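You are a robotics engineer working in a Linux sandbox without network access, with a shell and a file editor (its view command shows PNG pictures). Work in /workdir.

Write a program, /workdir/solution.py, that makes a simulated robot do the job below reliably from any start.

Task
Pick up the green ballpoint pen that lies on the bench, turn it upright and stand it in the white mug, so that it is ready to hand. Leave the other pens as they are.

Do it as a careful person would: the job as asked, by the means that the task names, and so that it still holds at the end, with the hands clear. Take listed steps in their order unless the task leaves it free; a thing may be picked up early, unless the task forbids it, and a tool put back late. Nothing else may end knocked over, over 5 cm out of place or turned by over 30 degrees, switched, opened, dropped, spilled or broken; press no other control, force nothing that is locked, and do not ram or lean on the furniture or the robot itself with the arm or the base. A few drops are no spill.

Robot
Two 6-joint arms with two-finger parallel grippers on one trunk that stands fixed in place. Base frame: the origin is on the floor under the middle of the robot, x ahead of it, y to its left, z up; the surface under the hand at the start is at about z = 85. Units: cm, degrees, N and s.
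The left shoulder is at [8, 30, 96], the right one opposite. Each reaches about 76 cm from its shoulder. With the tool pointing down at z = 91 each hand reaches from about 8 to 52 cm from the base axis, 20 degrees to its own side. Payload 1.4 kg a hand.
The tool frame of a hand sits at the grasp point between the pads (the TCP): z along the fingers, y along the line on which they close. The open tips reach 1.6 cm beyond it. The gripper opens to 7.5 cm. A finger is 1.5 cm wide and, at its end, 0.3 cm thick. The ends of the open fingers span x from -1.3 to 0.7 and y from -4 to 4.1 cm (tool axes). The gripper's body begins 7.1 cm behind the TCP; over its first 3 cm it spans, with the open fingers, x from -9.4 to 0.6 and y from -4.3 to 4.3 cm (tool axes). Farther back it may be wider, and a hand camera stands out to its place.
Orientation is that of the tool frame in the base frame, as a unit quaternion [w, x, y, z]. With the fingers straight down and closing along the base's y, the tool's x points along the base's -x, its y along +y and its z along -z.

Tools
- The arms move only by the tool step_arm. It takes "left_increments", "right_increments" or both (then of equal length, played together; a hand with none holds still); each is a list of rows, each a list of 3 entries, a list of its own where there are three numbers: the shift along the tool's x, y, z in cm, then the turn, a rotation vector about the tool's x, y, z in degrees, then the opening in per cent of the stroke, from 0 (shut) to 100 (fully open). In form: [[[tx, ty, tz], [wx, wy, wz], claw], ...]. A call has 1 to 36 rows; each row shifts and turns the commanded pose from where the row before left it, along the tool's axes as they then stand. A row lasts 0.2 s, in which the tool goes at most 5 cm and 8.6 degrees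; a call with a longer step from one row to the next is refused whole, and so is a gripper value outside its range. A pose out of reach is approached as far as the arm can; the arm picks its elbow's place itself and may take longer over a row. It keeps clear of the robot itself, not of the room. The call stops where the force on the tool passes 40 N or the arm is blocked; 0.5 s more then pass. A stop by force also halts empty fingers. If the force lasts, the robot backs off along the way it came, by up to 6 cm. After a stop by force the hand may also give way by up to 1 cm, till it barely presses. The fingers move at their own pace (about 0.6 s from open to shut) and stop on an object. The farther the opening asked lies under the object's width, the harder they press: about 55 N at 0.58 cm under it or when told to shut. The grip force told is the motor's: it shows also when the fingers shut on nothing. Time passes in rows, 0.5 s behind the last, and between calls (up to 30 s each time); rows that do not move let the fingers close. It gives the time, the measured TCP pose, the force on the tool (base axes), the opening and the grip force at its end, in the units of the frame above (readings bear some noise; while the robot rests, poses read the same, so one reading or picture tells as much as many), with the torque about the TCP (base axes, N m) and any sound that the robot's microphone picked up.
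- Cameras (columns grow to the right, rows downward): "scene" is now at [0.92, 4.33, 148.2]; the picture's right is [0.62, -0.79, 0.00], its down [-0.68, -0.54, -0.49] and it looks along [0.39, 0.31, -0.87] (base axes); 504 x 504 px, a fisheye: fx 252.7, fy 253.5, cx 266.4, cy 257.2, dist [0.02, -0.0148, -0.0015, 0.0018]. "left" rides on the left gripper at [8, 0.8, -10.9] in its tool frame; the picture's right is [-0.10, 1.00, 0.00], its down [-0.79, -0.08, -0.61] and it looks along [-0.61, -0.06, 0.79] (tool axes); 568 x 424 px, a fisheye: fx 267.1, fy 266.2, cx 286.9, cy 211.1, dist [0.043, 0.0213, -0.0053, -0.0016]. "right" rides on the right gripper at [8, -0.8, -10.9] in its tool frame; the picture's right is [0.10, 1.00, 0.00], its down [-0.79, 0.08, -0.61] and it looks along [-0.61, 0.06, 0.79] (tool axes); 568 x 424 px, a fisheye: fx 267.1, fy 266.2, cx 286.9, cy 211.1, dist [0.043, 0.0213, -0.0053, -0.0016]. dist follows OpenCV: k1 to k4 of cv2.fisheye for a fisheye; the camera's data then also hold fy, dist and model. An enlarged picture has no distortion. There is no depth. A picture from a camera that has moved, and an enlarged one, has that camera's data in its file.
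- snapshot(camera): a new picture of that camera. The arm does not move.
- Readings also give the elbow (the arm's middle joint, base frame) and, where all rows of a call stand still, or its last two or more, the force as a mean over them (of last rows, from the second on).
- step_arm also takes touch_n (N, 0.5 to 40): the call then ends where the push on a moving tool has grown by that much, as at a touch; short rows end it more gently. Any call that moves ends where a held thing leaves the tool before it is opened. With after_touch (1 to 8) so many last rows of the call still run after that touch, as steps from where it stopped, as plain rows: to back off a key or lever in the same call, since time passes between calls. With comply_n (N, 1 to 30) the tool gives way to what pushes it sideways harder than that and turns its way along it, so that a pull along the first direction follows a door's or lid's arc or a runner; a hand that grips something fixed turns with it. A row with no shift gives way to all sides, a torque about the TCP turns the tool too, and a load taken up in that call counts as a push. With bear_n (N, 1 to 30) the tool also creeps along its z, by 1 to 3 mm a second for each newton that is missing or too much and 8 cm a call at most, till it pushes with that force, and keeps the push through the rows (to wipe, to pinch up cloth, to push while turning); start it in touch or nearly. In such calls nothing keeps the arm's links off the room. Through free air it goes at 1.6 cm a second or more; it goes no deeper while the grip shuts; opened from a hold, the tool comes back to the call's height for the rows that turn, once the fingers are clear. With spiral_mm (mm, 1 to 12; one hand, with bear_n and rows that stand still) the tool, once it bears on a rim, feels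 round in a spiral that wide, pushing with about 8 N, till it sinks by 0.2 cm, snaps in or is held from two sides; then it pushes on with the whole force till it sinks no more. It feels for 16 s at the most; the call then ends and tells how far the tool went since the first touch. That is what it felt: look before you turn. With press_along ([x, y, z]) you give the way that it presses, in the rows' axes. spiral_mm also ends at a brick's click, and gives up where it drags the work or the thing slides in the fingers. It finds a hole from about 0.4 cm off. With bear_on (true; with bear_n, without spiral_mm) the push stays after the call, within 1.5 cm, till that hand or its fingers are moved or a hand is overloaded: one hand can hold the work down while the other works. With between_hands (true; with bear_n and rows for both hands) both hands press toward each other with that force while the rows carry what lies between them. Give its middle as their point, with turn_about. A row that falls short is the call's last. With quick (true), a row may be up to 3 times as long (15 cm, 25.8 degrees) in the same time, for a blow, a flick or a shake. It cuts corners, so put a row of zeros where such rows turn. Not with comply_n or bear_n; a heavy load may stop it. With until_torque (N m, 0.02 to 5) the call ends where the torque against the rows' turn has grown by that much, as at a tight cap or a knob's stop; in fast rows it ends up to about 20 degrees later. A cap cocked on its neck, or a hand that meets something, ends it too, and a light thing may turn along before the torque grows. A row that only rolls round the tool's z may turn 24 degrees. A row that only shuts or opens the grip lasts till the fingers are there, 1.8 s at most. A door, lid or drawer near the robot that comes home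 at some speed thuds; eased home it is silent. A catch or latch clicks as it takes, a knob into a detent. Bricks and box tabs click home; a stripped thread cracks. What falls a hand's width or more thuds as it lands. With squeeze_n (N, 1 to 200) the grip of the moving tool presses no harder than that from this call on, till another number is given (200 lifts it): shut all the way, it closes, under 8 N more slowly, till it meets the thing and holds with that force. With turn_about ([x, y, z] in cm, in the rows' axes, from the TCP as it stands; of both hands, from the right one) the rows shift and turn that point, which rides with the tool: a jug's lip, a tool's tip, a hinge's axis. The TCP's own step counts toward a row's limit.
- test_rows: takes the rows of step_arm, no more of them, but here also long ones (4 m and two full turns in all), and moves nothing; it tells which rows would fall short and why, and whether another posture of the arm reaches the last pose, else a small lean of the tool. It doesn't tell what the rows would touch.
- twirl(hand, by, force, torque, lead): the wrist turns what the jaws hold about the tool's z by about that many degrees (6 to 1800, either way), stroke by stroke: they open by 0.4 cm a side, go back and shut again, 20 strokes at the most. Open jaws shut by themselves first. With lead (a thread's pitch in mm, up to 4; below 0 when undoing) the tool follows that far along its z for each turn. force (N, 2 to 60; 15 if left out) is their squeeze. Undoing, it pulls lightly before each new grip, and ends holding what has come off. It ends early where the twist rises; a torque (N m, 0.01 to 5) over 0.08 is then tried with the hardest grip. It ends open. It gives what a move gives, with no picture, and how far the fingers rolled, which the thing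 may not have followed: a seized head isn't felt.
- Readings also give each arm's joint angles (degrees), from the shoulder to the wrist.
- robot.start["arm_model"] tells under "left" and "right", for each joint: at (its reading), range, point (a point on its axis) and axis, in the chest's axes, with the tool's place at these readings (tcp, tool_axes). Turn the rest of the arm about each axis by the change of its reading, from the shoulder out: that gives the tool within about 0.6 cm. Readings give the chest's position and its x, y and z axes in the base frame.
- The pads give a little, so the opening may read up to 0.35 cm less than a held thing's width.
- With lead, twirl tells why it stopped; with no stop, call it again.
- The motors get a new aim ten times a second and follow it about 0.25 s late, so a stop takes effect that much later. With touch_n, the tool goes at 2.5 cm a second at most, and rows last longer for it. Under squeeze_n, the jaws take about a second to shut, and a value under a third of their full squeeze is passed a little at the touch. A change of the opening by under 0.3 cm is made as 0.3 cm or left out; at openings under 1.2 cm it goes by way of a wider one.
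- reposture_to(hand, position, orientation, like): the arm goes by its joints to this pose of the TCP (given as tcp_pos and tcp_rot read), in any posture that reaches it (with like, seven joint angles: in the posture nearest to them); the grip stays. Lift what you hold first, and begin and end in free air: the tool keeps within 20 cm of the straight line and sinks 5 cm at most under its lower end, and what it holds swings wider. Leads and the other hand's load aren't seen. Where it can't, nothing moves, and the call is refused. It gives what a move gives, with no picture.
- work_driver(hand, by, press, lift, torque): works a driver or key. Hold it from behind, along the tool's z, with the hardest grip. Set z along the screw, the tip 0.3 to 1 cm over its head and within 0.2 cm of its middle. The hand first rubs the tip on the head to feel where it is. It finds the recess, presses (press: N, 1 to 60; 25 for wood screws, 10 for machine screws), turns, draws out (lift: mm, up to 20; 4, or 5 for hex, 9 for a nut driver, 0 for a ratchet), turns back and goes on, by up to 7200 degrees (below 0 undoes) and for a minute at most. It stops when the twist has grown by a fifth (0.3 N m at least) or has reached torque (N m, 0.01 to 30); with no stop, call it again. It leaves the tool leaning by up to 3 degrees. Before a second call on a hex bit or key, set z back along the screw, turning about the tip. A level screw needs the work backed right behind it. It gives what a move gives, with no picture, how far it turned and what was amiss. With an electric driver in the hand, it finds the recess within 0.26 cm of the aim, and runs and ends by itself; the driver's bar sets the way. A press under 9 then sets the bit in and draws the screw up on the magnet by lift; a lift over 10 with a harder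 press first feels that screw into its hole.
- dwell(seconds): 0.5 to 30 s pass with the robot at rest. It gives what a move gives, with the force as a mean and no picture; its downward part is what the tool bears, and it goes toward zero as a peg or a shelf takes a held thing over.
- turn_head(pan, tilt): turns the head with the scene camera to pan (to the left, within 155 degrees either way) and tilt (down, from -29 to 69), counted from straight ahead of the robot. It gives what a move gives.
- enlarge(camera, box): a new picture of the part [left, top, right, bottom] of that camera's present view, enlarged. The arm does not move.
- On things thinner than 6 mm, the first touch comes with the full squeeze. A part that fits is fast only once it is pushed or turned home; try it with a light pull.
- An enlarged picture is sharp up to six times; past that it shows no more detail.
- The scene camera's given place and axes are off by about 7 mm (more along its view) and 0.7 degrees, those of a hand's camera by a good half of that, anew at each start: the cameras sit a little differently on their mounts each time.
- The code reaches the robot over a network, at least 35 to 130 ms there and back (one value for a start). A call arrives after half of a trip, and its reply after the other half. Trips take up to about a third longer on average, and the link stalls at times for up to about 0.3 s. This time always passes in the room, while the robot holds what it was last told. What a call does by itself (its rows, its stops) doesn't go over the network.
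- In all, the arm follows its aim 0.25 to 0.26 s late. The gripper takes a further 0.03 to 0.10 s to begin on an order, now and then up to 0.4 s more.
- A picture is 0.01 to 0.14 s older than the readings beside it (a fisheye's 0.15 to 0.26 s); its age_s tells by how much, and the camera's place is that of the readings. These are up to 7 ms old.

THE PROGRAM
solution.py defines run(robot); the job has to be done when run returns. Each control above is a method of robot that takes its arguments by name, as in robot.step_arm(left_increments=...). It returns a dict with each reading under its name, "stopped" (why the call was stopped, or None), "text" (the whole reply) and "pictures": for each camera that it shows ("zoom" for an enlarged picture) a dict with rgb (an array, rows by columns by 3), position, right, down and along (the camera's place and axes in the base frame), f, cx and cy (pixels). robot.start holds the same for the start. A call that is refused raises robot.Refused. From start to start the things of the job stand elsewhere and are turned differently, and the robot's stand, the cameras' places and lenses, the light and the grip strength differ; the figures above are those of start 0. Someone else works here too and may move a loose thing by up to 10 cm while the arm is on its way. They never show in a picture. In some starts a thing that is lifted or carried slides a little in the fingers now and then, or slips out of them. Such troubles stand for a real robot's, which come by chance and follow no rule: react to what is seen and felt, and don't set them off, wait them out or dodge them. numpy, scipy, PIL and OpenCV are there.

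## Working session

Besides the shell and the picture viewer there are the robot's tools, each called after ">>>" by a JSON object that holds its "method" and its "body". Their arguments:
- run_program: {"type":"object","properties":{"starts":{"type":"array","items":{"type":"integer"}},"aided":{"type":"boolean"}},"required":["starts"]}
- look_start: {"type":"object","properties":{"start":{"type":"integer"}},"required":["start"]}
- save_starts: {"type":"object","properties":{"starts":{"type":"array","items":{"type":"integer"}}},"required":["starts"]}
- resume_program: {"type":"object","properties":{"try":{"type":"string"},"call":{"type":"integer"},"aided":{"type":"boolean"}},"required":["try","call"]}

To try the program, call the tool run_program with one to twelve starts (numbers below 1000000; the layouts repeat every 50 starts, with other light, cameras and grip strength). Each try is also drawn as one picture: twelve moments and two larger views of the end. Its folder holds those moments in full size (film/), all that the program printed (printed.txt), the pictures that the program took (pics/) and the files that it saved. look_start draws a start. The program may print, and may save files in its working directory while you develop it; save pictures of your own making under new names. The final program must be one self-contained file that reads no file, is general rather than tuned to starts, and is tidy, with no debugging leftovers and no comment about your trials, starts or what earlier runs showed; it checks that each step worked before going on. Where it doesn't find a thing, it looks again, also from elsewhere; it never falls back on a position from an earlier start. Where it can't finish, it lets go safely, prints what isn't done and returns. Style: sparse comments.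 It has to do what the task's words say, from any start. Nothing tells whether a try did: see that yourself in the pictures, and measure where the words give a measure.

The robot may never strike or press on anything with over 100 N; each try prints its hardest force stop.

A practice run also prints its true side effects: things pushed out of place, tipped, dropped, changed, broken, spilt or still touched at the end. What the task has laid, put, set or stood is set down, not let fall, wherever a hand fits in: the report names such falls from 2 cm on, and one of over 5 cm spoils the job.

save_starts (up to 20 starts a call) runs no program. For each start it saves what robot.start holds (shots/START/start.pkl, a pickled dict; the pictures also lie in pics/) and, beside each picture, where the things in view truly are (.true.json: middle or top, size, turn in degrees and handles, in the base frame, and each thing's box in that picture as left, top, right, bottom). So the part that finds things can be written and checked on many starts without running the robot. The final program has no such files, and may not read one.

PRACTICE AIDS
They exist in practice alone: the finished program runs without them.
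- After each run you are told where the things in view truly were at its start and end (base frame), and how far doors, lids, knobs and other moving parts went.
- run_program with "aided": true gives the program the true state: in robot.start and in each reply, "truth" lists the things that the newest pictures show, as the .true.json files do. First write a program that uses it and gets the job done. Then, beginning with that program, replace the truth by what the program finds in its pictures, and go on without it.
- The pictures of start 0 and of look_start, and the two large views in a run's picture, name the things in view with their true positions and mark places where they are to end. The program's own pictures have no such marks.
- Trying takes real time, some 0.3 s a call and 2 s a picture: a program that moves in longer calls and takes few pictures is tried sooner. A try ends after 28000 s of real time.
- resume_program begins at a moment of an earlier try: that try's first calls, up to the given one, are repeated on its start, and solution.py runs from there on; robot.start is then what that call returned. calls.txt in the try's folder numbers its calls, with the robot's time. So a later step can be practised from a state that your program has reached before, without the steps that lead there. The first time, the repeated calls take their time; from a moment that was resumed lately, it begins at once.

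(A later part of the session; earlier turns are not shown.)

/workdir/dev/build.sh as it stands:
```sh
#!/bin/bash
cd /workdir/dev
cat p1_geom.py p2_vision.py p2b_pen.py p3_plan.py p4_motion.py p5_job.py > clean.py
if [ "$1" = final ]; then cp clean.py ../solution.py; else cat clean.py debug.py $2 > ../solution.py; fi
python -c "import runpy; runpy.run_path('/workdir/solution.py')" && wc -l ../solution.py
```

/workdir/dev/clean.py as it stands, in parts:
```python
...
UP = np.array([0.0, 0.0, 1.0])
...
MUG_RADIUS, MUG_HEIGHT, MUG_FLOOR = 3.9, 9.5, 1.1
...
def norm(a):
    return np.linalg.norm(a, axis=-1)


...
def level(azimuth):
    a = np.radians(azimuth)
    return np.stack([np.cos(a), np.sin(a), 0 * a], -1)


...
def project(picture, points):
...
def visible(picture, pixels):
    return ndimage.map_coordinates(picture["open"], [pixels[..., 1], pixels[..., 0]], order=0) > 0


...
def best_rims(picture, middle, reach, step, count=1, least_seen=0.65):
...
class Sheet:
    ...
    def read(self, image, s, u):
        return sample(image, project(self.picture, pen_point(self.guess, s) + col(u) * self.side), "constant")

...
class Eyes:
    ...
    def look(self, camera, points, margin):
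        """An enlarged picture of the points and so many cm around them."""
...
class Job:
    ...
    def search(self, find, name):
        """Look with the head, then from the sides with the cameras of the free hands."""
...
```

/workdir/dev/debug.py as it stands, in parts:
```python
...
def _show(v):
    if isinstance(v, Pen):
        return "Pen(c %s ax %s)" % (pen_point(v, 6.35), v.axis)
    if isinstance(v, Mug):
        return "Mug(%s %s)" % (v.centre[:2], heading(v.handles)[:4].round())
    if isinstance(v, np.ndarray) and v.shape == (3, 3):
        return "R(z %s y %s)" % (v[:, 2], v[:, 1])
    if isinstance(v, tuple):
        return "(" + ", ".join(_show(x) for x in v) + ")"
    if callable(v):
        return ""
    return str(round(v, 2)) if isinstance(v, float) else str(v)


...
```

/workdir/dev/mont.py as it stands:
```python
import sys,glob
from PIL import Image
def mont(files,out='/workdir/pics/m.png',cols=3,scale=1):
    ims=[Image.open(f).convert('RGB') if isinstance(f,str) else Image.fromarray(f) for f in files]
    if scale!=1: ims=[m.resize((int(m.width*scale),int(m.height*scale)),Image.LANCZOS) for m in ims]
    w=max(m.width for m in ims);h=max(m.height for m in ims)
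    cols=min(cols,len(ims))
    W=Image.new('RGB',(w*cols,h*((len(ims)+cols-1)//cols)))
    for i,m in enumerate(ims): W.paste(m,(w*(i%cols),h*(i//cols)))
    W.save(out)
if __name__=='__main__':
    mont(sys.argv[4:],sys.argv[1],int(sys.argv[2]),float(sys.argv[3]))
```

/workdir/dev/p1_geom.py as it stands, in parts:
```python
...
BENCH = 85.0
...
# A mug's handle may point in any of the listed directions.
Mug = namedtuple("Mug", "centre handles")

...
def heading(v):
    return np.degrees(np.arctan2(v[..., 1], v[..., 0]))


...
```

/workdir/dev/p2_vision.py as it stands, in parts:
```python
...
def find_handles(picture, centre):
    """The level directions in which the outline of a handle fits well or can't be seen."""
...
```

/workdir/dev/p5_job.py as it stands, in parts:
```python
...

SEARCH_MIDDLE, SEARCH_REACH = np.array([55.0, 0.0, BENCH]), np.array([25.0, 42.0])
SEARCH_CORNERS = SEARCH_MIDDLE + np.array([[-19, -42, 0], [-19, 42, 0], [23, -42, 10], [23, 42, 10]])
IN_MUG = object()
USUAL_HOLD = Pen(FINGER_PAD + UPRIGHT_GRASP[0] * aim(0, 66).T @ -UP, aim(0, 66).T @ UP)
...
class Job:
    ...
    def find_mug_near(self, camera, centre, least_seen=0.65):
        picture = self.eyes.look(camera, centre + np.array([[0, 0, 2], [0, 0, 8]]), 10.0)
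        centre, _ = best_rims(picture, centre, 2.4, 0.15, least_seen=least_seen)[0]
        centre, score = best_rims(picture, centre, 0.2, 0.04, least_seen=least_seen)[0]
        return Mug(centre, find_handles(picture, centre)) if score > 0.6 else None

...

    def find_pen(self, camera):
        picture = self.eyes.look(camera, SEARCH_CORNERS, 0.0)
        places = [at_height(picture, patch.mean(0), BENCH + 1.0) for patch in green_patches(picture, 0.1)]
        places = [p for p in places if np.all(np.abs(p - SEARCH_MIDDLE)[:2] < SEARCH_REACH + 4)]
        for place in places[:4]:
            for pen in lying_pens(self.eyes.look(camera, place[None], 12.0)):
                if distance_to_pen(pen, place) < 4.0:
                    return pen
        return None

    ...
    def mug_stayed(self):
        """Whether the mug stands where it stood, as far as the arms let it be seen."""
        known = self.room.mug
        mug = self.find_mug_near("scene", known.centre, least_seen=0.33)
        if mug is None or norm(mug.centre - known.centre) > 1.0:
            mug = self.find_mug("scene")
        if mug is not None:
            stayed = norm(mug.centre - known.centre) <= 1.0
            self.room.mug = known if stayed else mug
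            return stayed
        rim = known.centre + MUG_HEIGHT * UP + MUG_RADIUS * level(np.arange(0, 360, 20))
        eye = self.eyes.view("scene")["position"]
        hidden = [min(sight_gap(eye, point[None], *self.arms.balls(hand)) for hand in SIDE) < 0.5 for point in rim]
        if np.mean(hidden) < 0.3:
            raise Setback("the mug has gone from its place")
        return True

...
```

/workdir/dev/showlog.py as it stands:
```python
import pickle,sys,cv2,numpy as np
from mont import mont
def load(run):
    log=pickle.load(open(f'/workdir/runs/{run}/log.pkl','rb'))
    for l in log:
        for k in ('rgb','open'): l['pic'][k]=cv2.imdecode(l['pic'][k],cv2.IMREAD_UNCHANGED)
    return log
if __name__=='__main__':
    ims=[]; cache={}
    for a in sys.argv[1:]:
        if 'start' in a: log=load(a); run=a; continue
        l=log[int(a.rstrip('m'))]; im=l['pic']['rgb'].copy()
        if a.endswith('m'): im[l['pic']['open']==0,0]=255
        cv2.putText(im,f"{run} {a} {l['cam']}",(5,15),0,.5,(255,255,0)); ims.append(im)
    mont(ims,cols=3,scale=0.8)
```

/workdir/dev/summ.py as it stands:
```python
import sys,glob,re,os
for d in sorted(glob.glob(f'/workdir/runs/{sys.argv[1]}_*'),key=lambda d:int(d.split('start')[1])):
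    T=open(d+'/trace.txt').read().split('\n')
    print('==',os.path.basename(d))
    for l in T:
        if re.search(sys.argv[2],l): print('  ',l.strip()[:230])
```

View /workdir/pics/m.png

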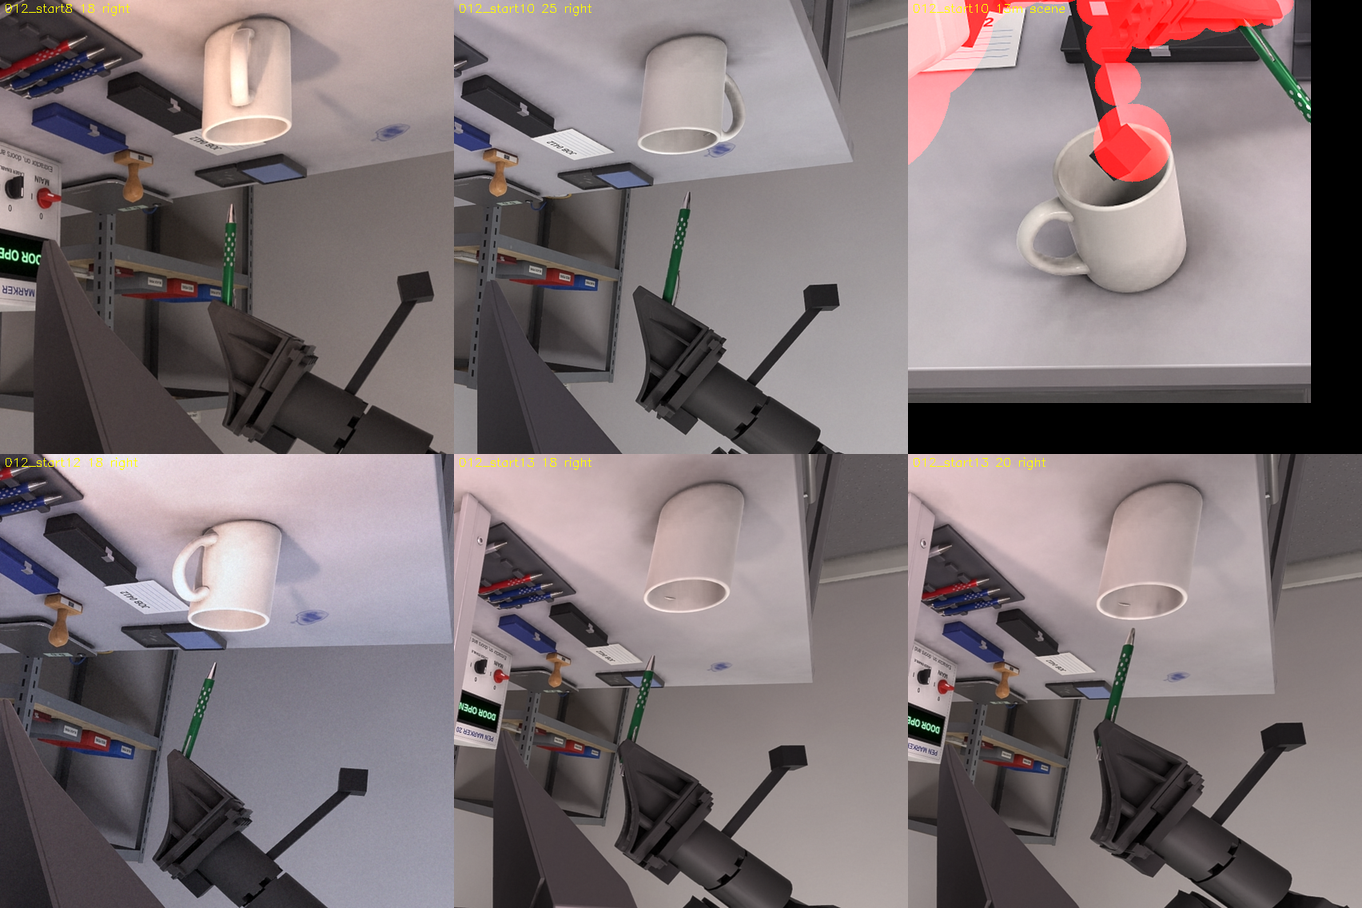

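```bash
cd /workdir/dev; cat > t14.py <<'E'
from clean import *
from showlog import load
import glob,re,sys,os
rows=[]
for d in sorted(sum([glob.glob(f'/workdir/runs/{r}_*') for r in sys.argv[1:]],[])):
    log=load(os.path.basename(d))
    for l in open(d+'/trace.txt'):
        m=re.search(r'find_mug_near scene \[(.*?)\] -> (.*?) \| true \(\[(.*?)\].* pic (\d+)',l)
        if not m: continue
        c=np.array(m[1].split(),float); t=np.array(m[3].split(),float); pic=log[int(m[4])]['pic']
        b,_=best_rims(pic,c,2.4,.15,least_seen=.33)[0]; b,s=best_rims(pic,b,.2,.04,least_seen=.33)[0]
        seen=visible(pic,project(pic,c+MUG_HEIGHT*UP+3.7*level(np.arange(0,360,10)))).mean()
        rows.append((s,os.path.basename(d),m[4],norm(b-c).round(2),norm(b-t).round(1),round(seen,2)))
rows.sort()
for r in rows[:30]: print(r)
print(len(rows))
E
python t14.py 010 011 012
```

```text
(np.float64(0.27544145913206164), '011_start0', '12', np.float64(3.13), np.float64(4.4), np.float64(0.78))
(np.float64(0.3702830516309327), '010_start1', '23', np.float64(0.35), np.float64(45.7), np.float64(1.0))
(np.float64(0.3982567796388292), '011_start3', '21', np.float64(0.21), np.float64(40.3), np.float64(1.0))
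(np.float64(0.4037302228072833), '011_start3', '22', np.float64(0.36), np.float64(25.2), np.float64(1.0))
(np.float64(0.40731518045168275), '012_start13', '24', np.float64(0.3), np.float64(45.1), np.float64(1.0))
(np.float64(0.40994511473566914), '011_start3', '20', np.float64(0.32), np.float64(43.9), np.float64(1.0))
(np.float64(0.4115532756846723), '012_start13', '25', np.float64(0.06), np.float64(41.5), np.float64(1.0))
(np.float64(0.41374099151870997), '010_start1', '22', np.float64(0.16), np.float64(41.5), np.float64(1.0))
(np.float64(0.4151807607618609), '012_start10', '16', np.float64(0.42), np.float64(60.3), np.float64(1.0))
(np.float64(0.4237766757832636), '012_start10', '17', np.float64(0.19), np.float64(56.0), np.float64(1.0))
(np.float64(0.44786340746097025), '012_start13', '22', np.float64(0.21), np.float64(1.0), np.float64(0.14))
(np.float64(0.4637640732997771), '012_start13', '26', np.float64(0.19), np.float64(44.5), np.float64(1.0))
(np.float64(0.5777410177818698), '012_start10', '13', np.float64(0.16), np.float64(0.9), np.float64(0.72))
(np.float64(0.5789599492774603), '011_start3', '18', np.float64(0.49), np.float64(1.4), np.float64(0.31))
(np.float64(0.585822649877631), '012_start10', '15', np.float64(0.21), np.float64(1.1), np.float64(0.75))
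(np.float64(0.6175693432345319), '010_start1', '21', np.float64(0.11), np.float64(0.7), np.float64(0.5))
(np.float64(0.6191688007875937), '010_start1', '19', np.float64(0.48), np.float64(0.9), np.float64(0.47))
(np.float64(0.6468270082762079), '010_start4', '19', np.float64(0.37), np.float64(0.9), np.float64(0.67))
(np.float64(0.6540243519252389), '012_start8', '22', np.float64(0.4), np.float64(0.4), np.float64(0.58))
(np.float64(0.6799602717529734), '011_start7', '16', np.float64(0.27), np.float64(1.5), np.float64(0.69))
(np.float64(0.6827421988861637), '011_start7', '22', np.float64(0.16), np.float64(1.5), np.float64(0.56))
(np.float64(0.6887416643381723), '011_start9', '20', np.float64(0.33), np.float64(0.8), np.float64(0.53))
(np.float64(0.6992982891721461), '012_start13', '28', np.float64(0.19), np.float64(1.1), np.float64(1.0))
(np.float64(0.7143342320417709), '012_start12', '22', np.float64(0.2), np.float64(0.9), np.float64(0.75))
(np.float64(0.7322952669671537), '011_start2', '18', np.float64(0.2), np.float64(0.4), np.float64(0.5))
(np.float64(0.7343274964402479), '011_start0', '20', np.float64(0.0), np.float64(0.8), np.float64(0.67))
(np.float64(0.7375875229319525), '012_start13', '21', np.float64(0.04), np.float64(1.1), np.float64(1.0))
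(np.float64(0.739102103855799), '011_start6', '18', np.float64(0.2), np.float64(0.6), np.float64(0.36))
(np.float64(0.7515444235287021), '010_start1', '25', np.float64(0.11), np.float64(0.9), np.float64(1.0))
(np.float64(0.7609774966554667), '012_start12', '24', np.float64(0.09), np.float64(1.0), np.float64(1.0))
153
```

```bash
cd /workdir/dev; cat > ed.py <<'E'
def sub(f,a,b):
    s=open(f).read(); assert s.count(a)==1,(f,a,s.count(a)); open(f,'w').write(s.replace(a,b))
def between(f,a,b,new):
    s=open(f).read(); assert s.count(a)==1,(f,a,s.count(a)); i=s.index(a); j=s.index(b,i+1); open(f,'w').write(s[:i]+new+s[j:])
E
python - <<'E'
from ed import *
sub('p1_geom.py','Mug = namedtuple("Mug", "centre handles")','Mug = namedtuple("Mug", "centre handles score")')
between('p5_job.py','SEARCH_MIDDLE, SEARCH_REACH =','IN_MUG =','''SEARCH_MIDDLE, SEARCH_REACH = np.array([55.0, 0.0, BENCH]), np.array([25.0, 42.0])
SEARCH_CORNERS = SEARCH_MIDDLE + np.array([[-19, -42, 0], [-19, 42, 0], [23, -42, 10], [23, 42, 10]])
''')
between('p5_job.py','        return Mug(centre, find_handles','    def find_pen(self','''        return Mug(centre, find_handles(picture, centre), score) if score > 0.52 else None

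    def find_mug(self, camera, middle=SEARCH_MIDDLE, reach=SEARCH_REACH):
        rims = best_rims(self.eyes.look(camera, SEARCH_CORNERS, 0.0), middle, reach, 0.3, count=3)
        mugs = [self.find_mug_near(camera, centre) for centre, score in rims if score > max(0.35, 0.75 * rims[0][1])]
        return max(filter(None, mugs), key=lambda mug: mug.score, default=None)

''')
sub('p5_job.py','''            mug = self.find_mug("scene")
        if mug is not None:
            stayed''','''            mug = self.find_mug("scene", known.centre, 12.0)
        if mug is not None:
            stayed''')
sub('debug.py','''"Mug(%s %s)" % (v.centre[:2], heading(v.handles)[:4].round())''','''"Mug(%s %s %.2f)" % (v.centre[:2], heading(v.handles)[:4].round(), v.score)''')
E
./build.sh
```

```text
1311 ../solution.py
```

>>> {"method": "run_program", "body": {"starts": [15,16,17,21,22,23,25,26,27,28], "aided": false}}

```text
start 15: the program ran to its end; ended at 92 s after 85 calls; force stops 0; side effects: none; picture: runs/013_start15/film.png
truly, at the start (base frame, cm): blank ballpoint pen middle [60.6, -15.1, 85.8], turned 85.0 degrees; mug middle [59.3, 14.5, 89.7], turned -72.0 degrees; blank ballpoint pen middle [61.3, -29.9, 85.7], turned -90.0 degrees; pen button middle [68.2, -29.9, 85.5], slid to -0.0 (shut 0.0, open 0.5); pen button middle [67.5, -15.0, 85.8], slid to -0.0 (shut 0.0, open 0.5); index card middle [73.0, 35.0, 85.1], turned -86.0 degrees; pen case lid middle [71.8, 16.0, 86.9], turned to -0.0 degrees (shut 0.0, open 100.0); pen case middle [72.0, 16.0, 85.8], turned -90.0 degrees; blank ballpoint pen middle [74.9, -12.4, 86.2], turned -90.0 degrees; top drawer unit drawer middle [67.0, 27.0, 58.8], slid to 0.0 (shut 0.0, open 45.5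); ink pad middle [76.0, 53.0, 85.8], turned -90.0 degrees; pen tray middle [75.5, -5.0, 85.5], turned -90.0 degrees; blank ballpoint pen middle [74.9, -3.6, 86.2], turned 90.0 degrees
truly, at the end (base frame, cm): blank ballpoint pen middle [61.1, 15.8, 92.0], turned 57.0 degrees; mug middle [59.3, 14.5, 89.7], turned -71.0 degrees; pen button middle [62.5, 16.2, 98.7], slid to -0.0 (shut 0.0, open 0.5); blank ballpoint pen middle [61.3, -29.9, 85.7], turned -90.0 degrees; index card middle [73.0, 35.0, 85.1], turned -86.0 degrees; pen case lid middle [71.8, 16.0, 86.9], turned to -0.0 degrees (shut 0.0, open 100.0); pen case middle [72.0, 16.0, 85.8], turned -90.0 degrees
truly, parts that move: pen button slides from 0 (shut) to 5 (open) mm: -0 at the start, -0 to -0 on the way, -0 at the end; pen case lid turns from 0 (shut) to 100 (open) degrees: -0 at the start, -0 to -0 on the way, -0 at the end; top drawer unit drawer slides from 0 (shut) to 455 (open) mm: 0 at the start, 0 to 0 on the way, 0 at the end; emergency stop slides from 0 (shut) to 8 (open) mm: 0 at the start, 0 to 0 on the way, 0 at the end; start button slides from 0 (shut) to 5 (open) mm: -0 at the start, -0 to -0 on the way, -0 at the end; pen case lid turns from 0 (shut) to 100 (open) degrees: -0 at the start, -0 to -0 on the way, -0 at the end; pen case lid turns from 0 (shut) to 100 (open) degrees: -0 at the start, -0 to -0 on the way, -0 at the end; program dial turns from -50 (shut) to 50 (open) degrees: 0 at the start, 0 to 0 on the way, 0 at the end
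The green pen stands in the white mug.

start 16: the program ran to its end; ended at 93 s after 87 calls; force stops 0; side effects: none; picture: runs/013_start16/film.png
truly, at the start (base frame, cm): blank ballpoint pen middle [60.6, -15.1, 85.8], turned 85.0 degrees; mug middle [57.0, 4.6, 89.7], turned -109.0 degrees; blank ballpoint pen middle [61.3, -29.9, 85.7], turned -90.0 degrees; pen button middle [68.2, -29.9, 85.5], slid to -0.0 (shut 0.0, open 0.5); index card middle [73.0, 35.0, 85.1], turned -86.0 degrees; pen case lid middle [71.8, 16.0, 86.9], turned to -0.0 degrees (shut 0.0, open 100.0); pen case middle [72.0, 16.0, 85.8], turned -90.0 degrees; blank ballpoint pen middle [74.9, -12.4, 86.2], turned -90.0 degrees; top drawer unit drawer middle [67.0, 27.0, 58.8], slid to 0.0 (shut 0.0, open 45.5); ink pad middle [76.0, 53.0, 85.8], turned -90.0 degrees; pen tray middle [75.5, -5.0, 85.5], turned -90.0 degrees; blank ballpoint pen middle [74.9, -3.6, 86.2], turned 90.0 degrees
truly, at the end (base frame, cm): blank ballpoint pen middle [59.7, 5.2, 91.9], turned 73.0 degrees; mug middle [57.0, 4.6, 89.7], turned -109.0 degrees; blank ballpoint pen middle [61.3, -29.9, 85.7], turned -90.0 degrees; pen button middle [61.4, 5.0, 98.5], slid to -0.0 (shut 0.0, open 0.5); index card middle [73.0, 35.0, 85.1], turned -86.0 degrees; pen case lid middle [71.8, 16.0, 86.9], turned to -0.0 degrees (shut 0.0, open 100.0); pen case middle [72.0, 16.0, 85.8], turned -90.0 degrees
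truly, parts that move: pen button slides from 0 (shut) to 5 (open) mm: -0 at the start, -0 to -0 on the way, -0 at the end; pen case lid turns from 0 (shut) to 100 (open) degrees: -0 at the start, -0 to -0 on the way, -0 at the end; top drawer unit drawer slides from 0 (shut) to 455 (open) mm: 0 at the start, 0 to 0 on the way, 0 at the end; pen case lid turns from 0 (shut) to 100 (open) degrees: -0 at the start, -0 to -0 on the way, -0 at the end; emergency stop slides from 0 (shut) to 8 (open) mm: 0 at the start, 0 to 0 on the way, 0 at the end; start button slides from 0 (shut) to 5 (open) mm: -0 at the start, -0 to -0 on the way, -0 at the end; pen case lid turns from 0 (shut) to 100 (open) degrees: -0 at the start, -0 to -0 on the way, -0 at the end; program dial turns from -50 (shut) to 50 (open) degrees: 0 at the start, 0 to 0 on the way, 0 at the end
The green pen stands in the white mug.

start 17: the program ran to its end; ended at 90 s after 81 calls; force stops 0; side effects: none; picture: runs/013_start17/film.png
truly, at the start (base frame, cm): blank ballpoint pen middle [60.6, -5.1, 85.8], turned 85.0 degrees; mug middle [50.1, 8.0, 89.7], turned 112.0 degrees; blank ballpoint pen middle [61.3, -19.9, 85.7], turned -90.0 degrees; pen case lid middle [71.8, 26.0, 86.9], turned to -0.0 degrees (shut 0.0, open 100.0); pen case middle [72.0, 26.0, 85.8], turned -90.0 degrees; blank ballpoint pen middle [74.9, 12.6, 86.2], turned -90.0 degrees; top drawer unit drawer middle [67.0, 37.0, 58.8], slid to 0.0 (shut 0.0, open 45.5); blank ballpoint pen middle [74.9, 9.6, 86.2], turned -90.0 degrees; blank ballpoint pen middle [74.9, 6.4, 86.2], turned 90.0 degrees; pen tray middle [75.5, 5.0, 85.5], turned -90.0 degrees; pen case lid middle [83.8, 26.5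, 86.9], turned to -0.0 degrees (shut 0.0, open 100.0); pen case middle [84.0, 26.5, 85.8], turned -90.0 degrees
truly, at the end (base frame, cm): blank ballpoint pen middle [53.2, 5.7, 91.9], turned 125.0 degrees; mug middle [50.1, 8.0, 89.7], turned 112.0 degrees; pen button middle [54.6, 6.1, 98.6], slid to -0.0 (shut 0.0, open 0.5); blank ballpoint pen middle [61.3, -19.9, 85.7], turned -90.0 degrees; pen case lid middle [71.8, 26.0, 86.9], turned to -0.0 degrees (shut 0.0, open 100.0); pen case middle [72.0, 26.0, 85.8], turned -90.0 degrees; index card middle [73.0, 45.0, 85.1], turned -86.0 degrees
truly, parts that move: pen case lid turns from 0 (shut) to 100 (open) degrees: -0 at the start, -0 to -0 on the way, -0 at the end; top drawer unit drawer slides from 0 (shut) to 455 (open) mm: 0 at the start, 0 to 0 on the way, 0 at the end; pen case lid turns from 0 (shut) to 100 (open) degrees: -0 at the start, -0 to -0 on the way, -0 at the end; pen case lid turns from 0 (shut) to 100 (open) degrees: -0 at the start, -0 to -0 on the way, -0 at the end; pen button slides from 0 (shut) to 5 (open) mm: -0 at the start, -0 to -0 on the way, -0 at the end; emergency stop slides from 0 (shut) to 8 (open) mm: 0 at the start, 0 to 0 on the way, 0 at the end; start button slides from 0 (shut) to 5 (open) mm: -0 at the start, -0 to -0 on the way, -0 at the end; program dial turns from -50 (shut) to 50 (open) degrees: 0 at the start, 0 to 0 on the way, 0 at the end
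The green pen stands in the white mug.

start 21: the program ran to its end; ended at 94 s after 82 calls; force stops 0; side effects: none; picture: runs/013_start21/film.png
truly, at the start (base frame, cm): blank ballpoint pen middle [60.6, -10.1, 85.8], turned 85.0 degrees; mug middle [52.4, 2.6, 89.7], turned -23.0 degrees; blank ballpoint pen middle [61.3, -24.9, 85.7], turned -90.0 degrees; pen case lid middle [71.8, 21.0, 86.9], turned to -0.0 degrees (shut 0.0, open 100.0); pen case middle [72.0, 21.0, 85.8], turned -90.0 degrees; index card middle [73.0, 40.0, 85.1], turned -86.0 degrees; top drawer unit drawer middle [67.0, 32.0, 58.8], slid to 0.0 (shut 0.0, open 45.5); blank ballpoint pen middle [74.9, 7.6, 86.2], turned -90.0 degrees; blank ballpoint pen middle [74.9, -7.4, 86.2], turned -90.0 degrees; blank ballpoint pen middle [74.9, 4.6, 86.2], turned -90.0 degrees; ink pad middle [76.0, 58.0, 85.8], turned -90.0 degrees; pen case lid middle [83.8, 21.5, 86.9], turned to -0.0 degrees (shut 0.0, open 100.0)
truly, at the end (base frame, cm): blank ballpoint pen middle [52.9, 2.3, 92.0], turned -3.0 degrees; mug middle [52.4, 2.7, 89.7], turned -22.0 degrees; pen button middle [54.3, 2.0, 98.7], slid to -0.0 (shut 0.0, open 0.5); blank ballpoint pen middle [61.3, -24.9, 85.7], turned -90.0 degrees; pen case lid middle [71.8, 21.0, 86.9], turned to -0.0 degrees (shut 0.0, open 100.0); pen case middle [72.0, 21.0, 85.8], turned -90.0 degrees; index card middle [73.0, 40.0, 85.1], turned -86.0 degrees
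truly, parts that move: pen case lid turns from 0 (shut) to 100 (open) degrees: -0 at the start, -0 to -0 on the way, -0 at the end; top drawer unit drawer slides from 0 (shut) to 455 (open) mm: 0 at the start, 0 to 0 on the way, 0 at the end; pen case lid turns from 0 (shut) to 100 (open) degrees: -0 at the start, -0 to -0 on the way, -0 at the end; pen case lid turns from 0 (shut) to 100 (open) degrees: -0 at the start, -0 to -0 on the way, -0 at the end; pen button slides from 0 (shut) to 5 (open) mm: -0 at the start, -0 to -0 on the way, -0 at the end; emergency stop slides from 0 (shut) to 8 (open) mm: 0 at the start, 0 to 0 on the way, 0 at the end; start button slides from 0 (shut) to 5 (open) mm: -0 at the start, -0 to -0 on the way, -0 at the end; program dial turns from -50 (shut) to 50 (open) degrees: 0 at the start, 0 to 0 on the way, 0 at the end
The green pen stands in the white mug.

start 22: the program ran to its end; ended at 88 s after 83 calls; force stops 0; side effects: none; picture: runs/013_start22/film.png
truly, at the start (base frame, cm): blank ballpoint pen middle [65.6, -10.1, 85.8], turned 85.0 degrees; mug middle [60.2, 15.8, 89.7], turned -103.0 degrees; blank ballpoint pen middle [66.3, -24.9, 85.7], turned -90.0 degrees; pen case lid middle [76.8, 21.0, 86.9], turned to -0.0 degrees (shut 0.0, open 100.0); pen case middle [77.0, 21.0, 85.8], turned -90.0 degrees; index card middle [78.0, 40.0, 85.1], turned -86.0 degrees; top drawer unit drawer middle [72.0, 32.0, 58.8], slid to 0.0 (shut 0.0, open 45.5)
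truly, at the end (base frame, cm): blank ballpoint pen middle [62.5, 16.1, 91.8], turned 70.0 degrees; mug middle [60.2, 15.8, 89.7], turned -103.0 degrees; pen button middle [64.0, 15.2, 98.5], slid to -0.0 (shut 0.0, open 0.5); blank ballpoint pen middle [66.3, -24.9, 85.7], turned -90.0 degrees; pen case lid middle [76.8, 21.0, 86.9], turned to -0.0 degrees (shut 0.0, open 100.0)
truly, parts that move: pen case lid turns from 0 (shut) to 100 (open) degrees: -0 at the start, -0 to -0 on the way, -0 at the end; top drawer unit drawer slides from 0 (shut) to 455 (open) mm: 0 at the start, 0 to 0 on the way, 0 at the end; pen button slides from 0 (shut) to 5 (open) mm: -0 at the start, -0 to -0 on the way, -0 at the end; pen case lid turns from 0 (shut) to 100 (open) degrees: -0 at the start, -0 to -0 on the way, -0 at the end; emergency stop slides from 0 (shut) to 8 (open) mm: 0 at the start, 0 to 0 on the way, 0 at the end; start button slides from 0 (shut) to 5 (open) mm: -0 at the start, -0 to -0 on the way, -0 at the end; pen case lid turns from 0 (shut) to 100 (open) degrees: -0 at the start, -0 to -0 on the way, -0 at the end; program dial turns from -50 (shut) to 50 (open) degrees: 0 at the start, 0 to 0 on the way, 0 at the end
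The green pen stands in the white mug.

start 23: the program ran to its end; ended at 86 s after 81 calls; force stops 0; side effects: none; picture: runs/013_start23/film.png
truly, at the start (base frame, cm): blank ballpoint pen middle [65.6, -10.1, 85.8], turned 85.0 degrees; mug middle [56.3, 8.3, 89.7], turned 119.0 degrees; blank ballpoint pen middle [66.3, -24.9, 85.7], turned -90.0 degrees; pen case lid middle [76.8, 21.0, 86.9], turned to -0.0 degrees (shut 0.0, open 100.0); pen case middle [77.0, 21.0, 85.8], turned -90.0 degrees; index card middle [78.0, 40.0, 85.1], turned -86.0 degrees; top drawer unit drawer middle [72.0, 32.0, 58.8], slid to 0.0 (shut 0.0, open 45.5)
truly, at the end (base frame, cm): blank ballpoint pen middle [57.2, 5.6, 91.1], turned 128.0 degrees; mug middle [56.3, 8.3, 89.7], turned 118.0 degrees; pen button middle [53.4, 4.4, 96.7], slid to -0.0 (shut 0.0, open 0.5); blank ballpoint pen middle [66.3, -24.9, 85.7], turned -90.0 degrees; pen case lid middle [76.8, 21.0, 86.9], turned to -0.0 degrees (shut 0.0, open 100.0)
truly, parts that move: pen case lid turns from 0 (shut) to 100 (open) degrees: -0 at the start, -0 to -0 on the way, -0 at the end; top drawer unit drawer slides from 0 (shut) to 455 (open) mm: 0 at the start, 0 to 0 on the way, 0 at the end; pen button slides from 0 (shut) to 5 (open) mm: -0 at the start, -0 to -0 on the way, -0 at the end; pen case lid turns from 0 (shut) to 100 (open) degrees: -0 at the start, -0 to -0 on the way, -0 at the end; emergency stop slides from 0 (shut) to 8 (open) mm: 0 at the start, 0 to 0 on the way, 0 at the end; start button slides from 0 (shut) to 5 (open) mm: -0 at the start, -0 to -0 on the way, -0 at the end; pen case lid turns from 0 (shut) to 100 (open) degrees: -0 at the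 start, -0 to -0 on the way, -0 at the end
The green pen stands in the white mug.

start 25: the program ran to its end; ended at 86 s after 80 calls; force stops 0; side effects: none; picture: runs/013_start25/film.png
truly, at the start (base frame, cm): blank ballpoint pen middle [60.6, -15.1, 85.8], turned 85.0 degrees; mug middle [59.2, 6.9, 89.7], turned 86.0 degrees; blank ballpoint pen middle [61.3, -29.9, 85.7], turned -90.0 degrees; pen button middle [68.2, -29.9, 85.5], slid to -0.0 (shut 0.0, open 0.5); pen button middle [67.5, -15.0, 85.8], slid to -0.0 (shut 0.0, open 0.5); index card middle [73.0, 35.0, 85.1], turned -86.0 degrees; pen case lid middle [71.8, 16.0, 86.9], turned to -0.0 degrees (shut 0.0, open 100.0); pen case middle [72.0, 16.0, 85.8], turned -90.0 degrees; blank ballpoint pen middle [74.9, -12.4, 86.2], turned -90.0 degrees; top drawer unit drawer middle [67.0, 27.0, 58.8], slid to 0.0 (shut 0.0, open 45.5); ink pad middle [76.0, 53.0, 85.8], turned -90.0 degrees; pen tray middle [75.5, -5.0, 85.5], turned -90.0 degrees; blank ballpoint pen middle [74.9, -3.6, 86.2], turned 90.0 degrees
truly, at the end (base frame, cm): blank ballpoint pen middle [61.2, 4.2, 91.9], turned 64.0 degrees; mug middle [59.2, 6.9, 89.7], turned 86.0 degrees; blank ballpoint pen middle [61.3, -29.9, 85.7], turned -90.0 degrees; pen button middle [63.1, 4.3, 98.5], slid to -0.0 (shut 0.0, open 0.5); index card middle [73.0, 35.0, 85.1], turned -86.0 degrees; pen case lid middle [71.8, 16.0, 86.9], turned to -0.0 degrees (shut 0.0, open 100.0); pen case middle [72.0, 16.0, 85.8], turned -90.0 degrees
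truly, parts that move: pen button slides from 0 (shut) to 5 (open) mm: -0 at the start, -0 to -0 on the way, -0 at the end; pen case lid turns from 0 (shut) to 100 (open) degrees: -0 at the start, -0 to -0 on the way, -0 at the end; top drawer unit drawer slides from 0 (shut) to 455 (open) mm: 0 at the start, 0 to 0 on the way, 0 at the end; emergency stop slides from 0 (shut) to 8 (open) mm: 0 at the start, 0 to 0 on the way, 0 at the end; start button slides from 0 (shut) to 5 (open) mm: -0 at the start, -0 to -0 on the way, -0 at the end; pen case lid turns from 0 (shut) to 100 (open) degrees: -0 at the start, -0 to -0 on the way, -0 at the end; pen case lid turns from 0 (shut) to 100 (open) degrees: -0 at the start, -0 to -0 on the way, -0 at the end; program dial turns from -50 (shut) to 50 (open) degrees: 0 at the start, 0 to 0 on the way, 0 at the end
The green pen stands in the white mug.

start 26: the program ran to its end; ended at 88 s after 82 calls; force stops 0; side effects: none; picture: runs/013_start26/film.png
truly, at the start (base frame, cm): blank ballpoint pen middle [65.6, -15.1, 85.8], turned 85.0 degrees; mug middle [54.3, 7.1, 89.7], turned -97.0 degrees; blank ballpoint pen middle [66.3, -29.9, 85.7], turned -90.0 degrees; index card middle [78.0, 35.0, 85.1], turned -86.0 degrees; pen case lid middle [76.8, 16.0, 86.9], turned to -0.0 degrees (shut 0.0, open 100.0); pen case middle [77.0, 16.0, 85.8], turned -90.0 degrees; top drawer unit drawer middle [72.0, 27.0, 58.8], slid to 0.0 (shut 0.0, open 45.5); blank ballpoint pen middle [79.9, -12.4, 86.2], turned -90.0 degrees
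truly, at the end (base frame, cm): blank ballpoint pen middle [56.2, 7.0, 91.9], turned 64.0 degrees; mug middle [54.3, 7.1, 89.7], turned -97.0 degrees; pen button middle [57.3, 6.1, 98.6], slid to -0.0 (shut 0.0, open 0.5); blank ballpoint pen middle [66.3, -29.9, 85.7], turned -90.0 degrees
truly, parts that move: pen case lid turns from 0 (shut) to 100 (open) degrees: -0 at the start, -0 to -0 on the way, -0 at the end; top drawer unit drawer slides from 0 (shut) to 455 (open) mm: 0 at the start, 0 to 0 on the way, 0 at the end; pen button slides from 0 (shut) to 5 (open) mm: -0 at the start, -0 to -0 on the way, -0 at the end; pen case lid turns from 0 (shut) to 100 (open) degrees: -0 at the start, -0 to -0 on the way, -0 at the end; emergency stop slides from 0 (shut) to 8 (open) mm: 0 at the start, 0 to 0 on the way, 0 at the end; start button slides from 0 (shut) to 5 (open) mm: -0 at the start, -0 to -0 on the way, -0 at the end; pen case lid turns from 0 (shut) to 100 (open) degrees: -0 at the start, -0 to -0 on the way, -0 at the end; program dial turns from -50 (shut) to 50 (open) degrees: 0 at the start, 0 to 0 on the way, 0 at the end
The green pen stands in the white mug.

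start 27: the program ran to its end; ended at 92 s after 83 calls; force stops 0; side effects: none; picture: runs/013_start27/film.png
truly, at the start (base frame, cm): blank ballpoint pen middle [65.6, -5.1, 85.8], turned 85.0 degrees; mug middle [52.0, 9.9, 89.7], turned -134.0 degrees; blank ballpoint pen middle [66.3, -19.9, 85.7], turned -90.0 degrees; pen case lid middle [76.8, 26.0, 86.9], turned to -0.0 degrees (shut 0.0, open 100.0); pen case middle [77.0, 26.0, 85.8], turned -90.0 degrees; index card middle [78.0, 45.0, 85.1], turned -86.0 degrees; top drawer unit drawer middle [72.0, 37.0, 58.8], slid to 0.0 (shut 0.0, open 45.5); blank ballpoint pen middle [79.9, 12.6, 86.2], turned -90.0 degrees
truly, at the end (base frame, cm): blank ballpoint pen middle [55.1, 9.6, 91.9], turned 59.0 degrees; mug middle [51.9, 10.0, 89.7], turned -133.0 degrees; pen button middle [56.0, 8.8, 98.7], slid to -0.0 (shut 0.0, open 0.5); blank ballpoint pen middle [66.3, -19.9, 85.7], turned -90.0 degrees; pen case lid middle [76.8, 26.0, 86.9], turned to -0.0 degrees (shut 0.0, open 100.0); pen case middle [77.0, 26.0, 85.8], turned -90.0 degrees
truly, parts that move: pen case lid turns from 0 (shut) to 100 (open) degrees: -0 at the start, -0 to -0 on the way, -0 at the end; top drawer unit drawer slides from 0 (shut) to 455 (open) mm: 0 at the start, 0 to 0 on the way, 0 at the end; pen button slides from 0 (shut) to 5 (open) mm: -0 at the start, -0 to -0 on the way, -0 at the end; pen case lid turns from 0 (shut) to 100 (open) degrees: -0 at the start, -0 to -0 on the way, -0 at the end; emergency stop slides from 0 (shut) to 8 (open) mm: 0 at the start, 0 to 0 on the way, 0 at the end; start button slides from 0 (shut) to 5 (open) mm: -0 at the start, -0 to -0 on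 the way, -0 at the end; pen case lid turns from 0 (shut) to 100 (open) degrees: -0 at the start, -0 to -0 on the way, -0 at the end; program dial turns from -50 (shut) to 50 (open) degrees: 0 at the start, 0 to 0 on the way, 0 at the end
The green pen stands in the white mug.

start 28: the program ran to its end; ended at 91 s after 83 calls; force stops 0; side effects: none; picture: runs/013_start28/film.png
truly, at the start (base frame, cm): blank ballpoint pen middle [60.6, -10.1, 85.8], turned 85.0 degrees; mug middle [57.5, 1.9, 89.7], turned 167.0 degrees; blank ballpoint pen middle [61.3, -24.9, 85.7], turned -90.0 degrees; pen button middle [68.2, -24.9, 85.5], slid to -0.0 (shut 0.0, open 0.5); pen case lid middle [71.8, 21.0, 86.9], turned to -0.0 degrees (shut 0.0, open 100.0); pen case middle [72.0, 21.0, 85.8], turned -90.0 degrees; index card middle [73.0, 40.0, 85.1], turned -86.0 degrees; top drawer unit drawer middle [67.0, 32.0, 58.8], slid to 0.0 (shut 0.0, open 45.5); blank ballpoint pen middle [74.9, -7.4, 86.2], turned -90.0 degrees; blank ballpoint pen middle [74.9, 7.6, 86.2], turned -90.0 degrees; blank ballpoint pen middle [74.9, 4.6, 86.2], turned -90.0 degrees; ink pad middle [76.0, 58.0, 85.8], turned -90.0 degrees; pen case lid middle [83.8, 21.5, 86.9], turned to -0.0 degrees (shut 0.0, open 100.0)
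truly, at the end (base frame, cm): blank ballpoint pen middle [57.2, 1.8, 91.6], turned 58.0 degrees; mug middle [57.4, 1.9, 89.7], turned 165.0 degrees; pen button middle [54.9, 2.7, 98.1], slid to -0.0 (shut 0.0, open 0.5); blank ballpoint pen middle [61.3, -24.9, 85.7], turned -90.0 degrees; pen case lid middle [71.8, 21.0, 86.9], turned to -0.0 degrees (shut 0.0, open 100.0); pen case middle [72.0, 21.0, 85.8], turned -90.0 degrees; index card middle [73.0, 40.0, 85.1], turned -86.0 degrees
truly, parts that move: pen button slides from 0 (shut) to 5 (open) mm: -0 at the start, -0 to -0 on the way, -0 at the end; pen case lid turns from 0 (shut) to 100 (open) degrees: -0 at the start, -0 to -0 on the way, -0 at the end; top drawer unit drawer slides from 0 (shut) to 455 (open) mm: 0 at the start, 0 to 0 on the way, 0 at the end; pen case lid turns from 0 (shut) to 100 (open) degrees: -0 at the start, -0 to -0 on the way, -0 at the end; pen case lid turns from 0 (shut) to 100 (open) degrees: -0 at the start, -0 to -0 on the way, -0 at the end; emergency stop slides from 0 (shut) to 8 (open) mm: 0 at the start, 0 to 0 on the way, 0 at the end; start button slides from 0 (shut) to 5 (open) mm: -0 at the start, -0 to -0 on the way, -0 at the end; program dial turns from -50 (shut) to 50 (open) degrees: 0 at the start, 0 to 0 on the way, 0 at the end
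The green pen stands in the white mug.
```

```bash
cd /workdir/dev; for s in 23 28 22; do echo == $s; sed -n '/stand_in_mug left/,$p' ../runs/013_start$s/trace.txt | grep -vE 'mug_stayed|aimed|park' | cut -c1-170; done; python summ.py 013 '! |STOPPED|SOUND|locate'
```

```text
== 23
  > stand_in_mug left call 52 t 55.2
    > travel left [ 58.32   6.09 111.02] R(z [ 0.81 -0.36 -0.46] y [0.41 0.91 0.  ]) call 52 t 55.2
      move left [ 58.24   6.13 111.18] err [-0.08  0.04  0.16] w 1.25 F [5.8, -1.4, 2.5]  call 54
      find_mug_near scene [57.1   6.63 85.  ] -> Mug([57.06  6.59] [114. 117.] 0.94) | true None pic 15
      see_pen left Pen(c [ 58.29   6.12 106.66] ax [ 0.11 -0.05  0.99]) -> Pen(c [ 58.29   6.27 106.79] ax [ 0.15 -0.08  0.99]) | true None pic 16
    see_held left -> 0.38 | true  pic 16
    see_tip left [57.27  6.59 99.83] -> [ 58.58   6.37 100.8 ] | true None pic 18
    move left [ 57.21   6.22 107.28] err [-0.11  0.04 -0.1 ] w 1.25 F [7.8, -2.6, 3.9]  call 59
    see_tip left [57.47  6.52 96.91] -> [57.64  6.64 96.92] | true None pic 20
    move left [ 57.16   6.22 106.33] err [-0.    0.17 -0.04] w 1.25 F [8.8, -3.5, 3.6]  call 62
      find_mug_near scene [57.1   6.63 85.  ] -> Mug([57.14  6.63] [114. 117. 120.] 0.83) | true None pic 21
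    move left [57.15  5.97 98.4 ] err [-0.01 -0.08 -0.07] w 1.25 F [-1.8, 1.3, 0.2]  call 66
    touch_down left [57.49  5.81 95.8 ]  w 1.25 F [-4.7, 2.4, 2.6]  call 68
      find_mug_near scene [57.1   6.63 85.  ] -> Mug([56.84  6.37] [0. 3. 6. 9.] 0.78) | true None pic 22
      move left [ 51.4    8.51 100.24] err [-0.18  0.08 -0.23] w 3.35 F [1.5, -1.6, 1.7]  call 73
    release left [ 51.4    8.51 100.24]  w 3.35 F [1.5, -1.6, 1.7]  call 73
> attempt call 73 t 79.9
    > travel left [ 44.  31. 115.] R(z [ 0.57 -0.51 -0.64] y [0.67 0.74 0.  ]) call 73 t 79.9
      move left [ 43.85  30.87 114.95] err [-0.15 -0.13 -0.05] w 3.35 F [0.1, -2.2, -2.9]  call 74
  find_mug_near scene [57.   6.6 85. ] -> Mug([57.07  6.6 ] [114. 117.] 0.87) | true None pic 24
  pen_stands_in_mug scene -> True | true  pic 25
== 28
  > stand_in_mug left call 51 t 58.0
    > travel left [ 57.15   3.16 111.37] R(z [ 0.83 -0.48 -0.29] y [0.5  0.87 0.  ]) call 51 t 58.0
      move left [ 57.22   3.21 111.3 ] err [ 0.07  0.05 -0.07] w 1.26 F [3.5, -1.0, -1.3]  call 53
      find_mug_near scene [58.99  2.1  85.  ] -> Mug([58.95  2.06] [165. 168. 171.] 0.91) | true None pic 15
      see_pen left Pen(c [ 57.99   2.79 106.45] ax [-0.09  0.05  0.99]) -> Pen(c [ 58.09   3.04 106.44] ax [-0.11  0.05  0.99]) | true None pic 16
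    see_held left -> 0.08 | true  pic 16
    see_tip left [58.66  2.43 99.44] -> [57.79  4.45 98.35] | true None pic 18
    move left [ 57.94   1.18 109.98] err [ 0.   -0.    0.03] w 1.26 F [-5.5, 3.8, -2.2]  call 59
    see_tip left [58.55  2.38 97.04] -> [58.59  2.49 97.07] | true None pic 20
    move left [ 57.93   0.96 108.78] err [ 0.04 -0.11 -0.14] w 1.26 F [2.1, -0.4, 1.6]  call 63
      find_mug_near scene [58.99  2.1  85.  ] -> Mug([58.95  2.06] [165. 168. 171.] 0.86) | true None pic 21
    move left [ 57.92   1.   101.19] err [ 0.03 -0.07  0.17] w 1.26 F [1.6, -1.2, 2.1]  call 65
    touch_down left [58.21  0.76 98.62]  w 1.26 F [-0.3, 0.5, 3.5]  call 67
      find_mug_near scene [58.99  2.1  85.  ] -> Mug([58.73  1.91] [0. 3. 6. 9.] 0.64) | true None pic 22
      move left [ 52.19   4.23 101.4 ] err [-0.07  0.06  0.  ] w 3.36 F [1.7, -2.4, -1.4]  call 72
    release left [ 52.19   4.23 101.4 ]  w 3.36 F [1.7, -2.4, -1.4]  call 72
> attempt call 72 t 81.8
    > travel left [ 44.  31. 115.] R(z [ 0.57 -0.51 -0.64] y [0.67 0.74 0.  ]) call 72 t 81.8
      move left [ 43.89  30.92 115.03] err [-0.11 -0.08  0.03] w 3.36 F [-6.6, -2.6, -7.7]  call 76
  find_mug_near scene [58.8  2.1 85. ] -> Mug([58.84  2.02] [165.] 0.92) | true None pic 24
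  pen_stands_in_mug scene -> True | true  pic 25
== 22
  > stand_in_mug left call 53 t 59.5
    > travel left [ 62.23  17.32 111.31] R(z [ 0.86 -0.18 -0.48] y [0.21 0.98 0.  ]) call 53 t 59.5
      move left [ 62.1   17.38 111.35] err [-0.13  0.06  0.04] w 1.31 F [3.7, -1.6, 1.8]  call 55
      find_mug_near scene [60.83 17.61 85.  ] -> Mug([60.79 17.53] [-102.  -99.] 0.93) | true None pic 15
      see_pen left Pen(c [ 62.04  17.39 106.54] ax [ 0.12 -0.02  0.99]) -> Pen(c [ 62.09  17.63 106.57] ax [ 0.14 -0.06  0.99]) | true None pic 16
    see_held left -> 0.17 | true  pic 16
    see_tip left [61.12 17.58 99.59] -> [61.31 18.82 98.92] | true None pic 18
    move left [ 62.18  16.08 109.44] err [-0.02  0.04  0.01] w 1.31 F [-4.3, 0.6, -3.5]  call 61
    see_tip left [61.41 17.56 97.01] -> [61.53 17.96 96.98] | true None pic 20
    move left [ 62.12  15.56 108.42] err [ 0.04 -0.09 -0.04] w 1.31 F [3.8, -0.5, 1.7]  call 64
      find_mug_near scene [60.83 17.61 85.  ] -> Mug([60.79 17.57] [60. 63. 66. 69.] 0.85) | true None pic 21
    move left [ 61.96  15.56 100.58] err [-0.12 -0.09  0.02] w 1.31 F [-0.7, 1.8, -0.4]  call 67
    touch_down left [62.02 15.61 98.44]  w 1.31 F [-1.7, 0.3, 1.0]  call 68
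      find_mug_near scene [60.83 17.61 85.  ] -> Mug([60.49 17.31] [0. 3. 6. 9.] 0.87) | true None pic 22
      move left [ 55.98  16.88 103.62] err [ 0.   -0.   -0.01] w 3.41 F [6.1, -0.2, 0.7]  call 72
    release left [ 55.98  16.88 103.62]  w 3.41 F [6.1, -0.2, 0.7]  call 72
> attempt call 72 t 80.0
    > travel left [ 44.  31. 115.] R(z [ 0.57 -0.51 -0.64] y [0.67 0.74 0.  ]) call 72 t 80.0
      move left [ 43.92  30.88 115.15] err [-0.08 -0.12  0.15] w 3.41 F [-3.5, -0.8, -3.6]  call 76
  find_mug_near scene [60.9 17.7 85. ] -> Mug([60.82 17.58] [-102.  -99.] 0.80) | true None pic 24
  pen_stands_in_mug scene -> True | true  pic 25
== 013_start15
== 013_start16
== 013_start17
== 013_start21
== 013_start22
== 013_start23
== 013_start25
== 013_start26
== 013_start27
== 013_start28
```

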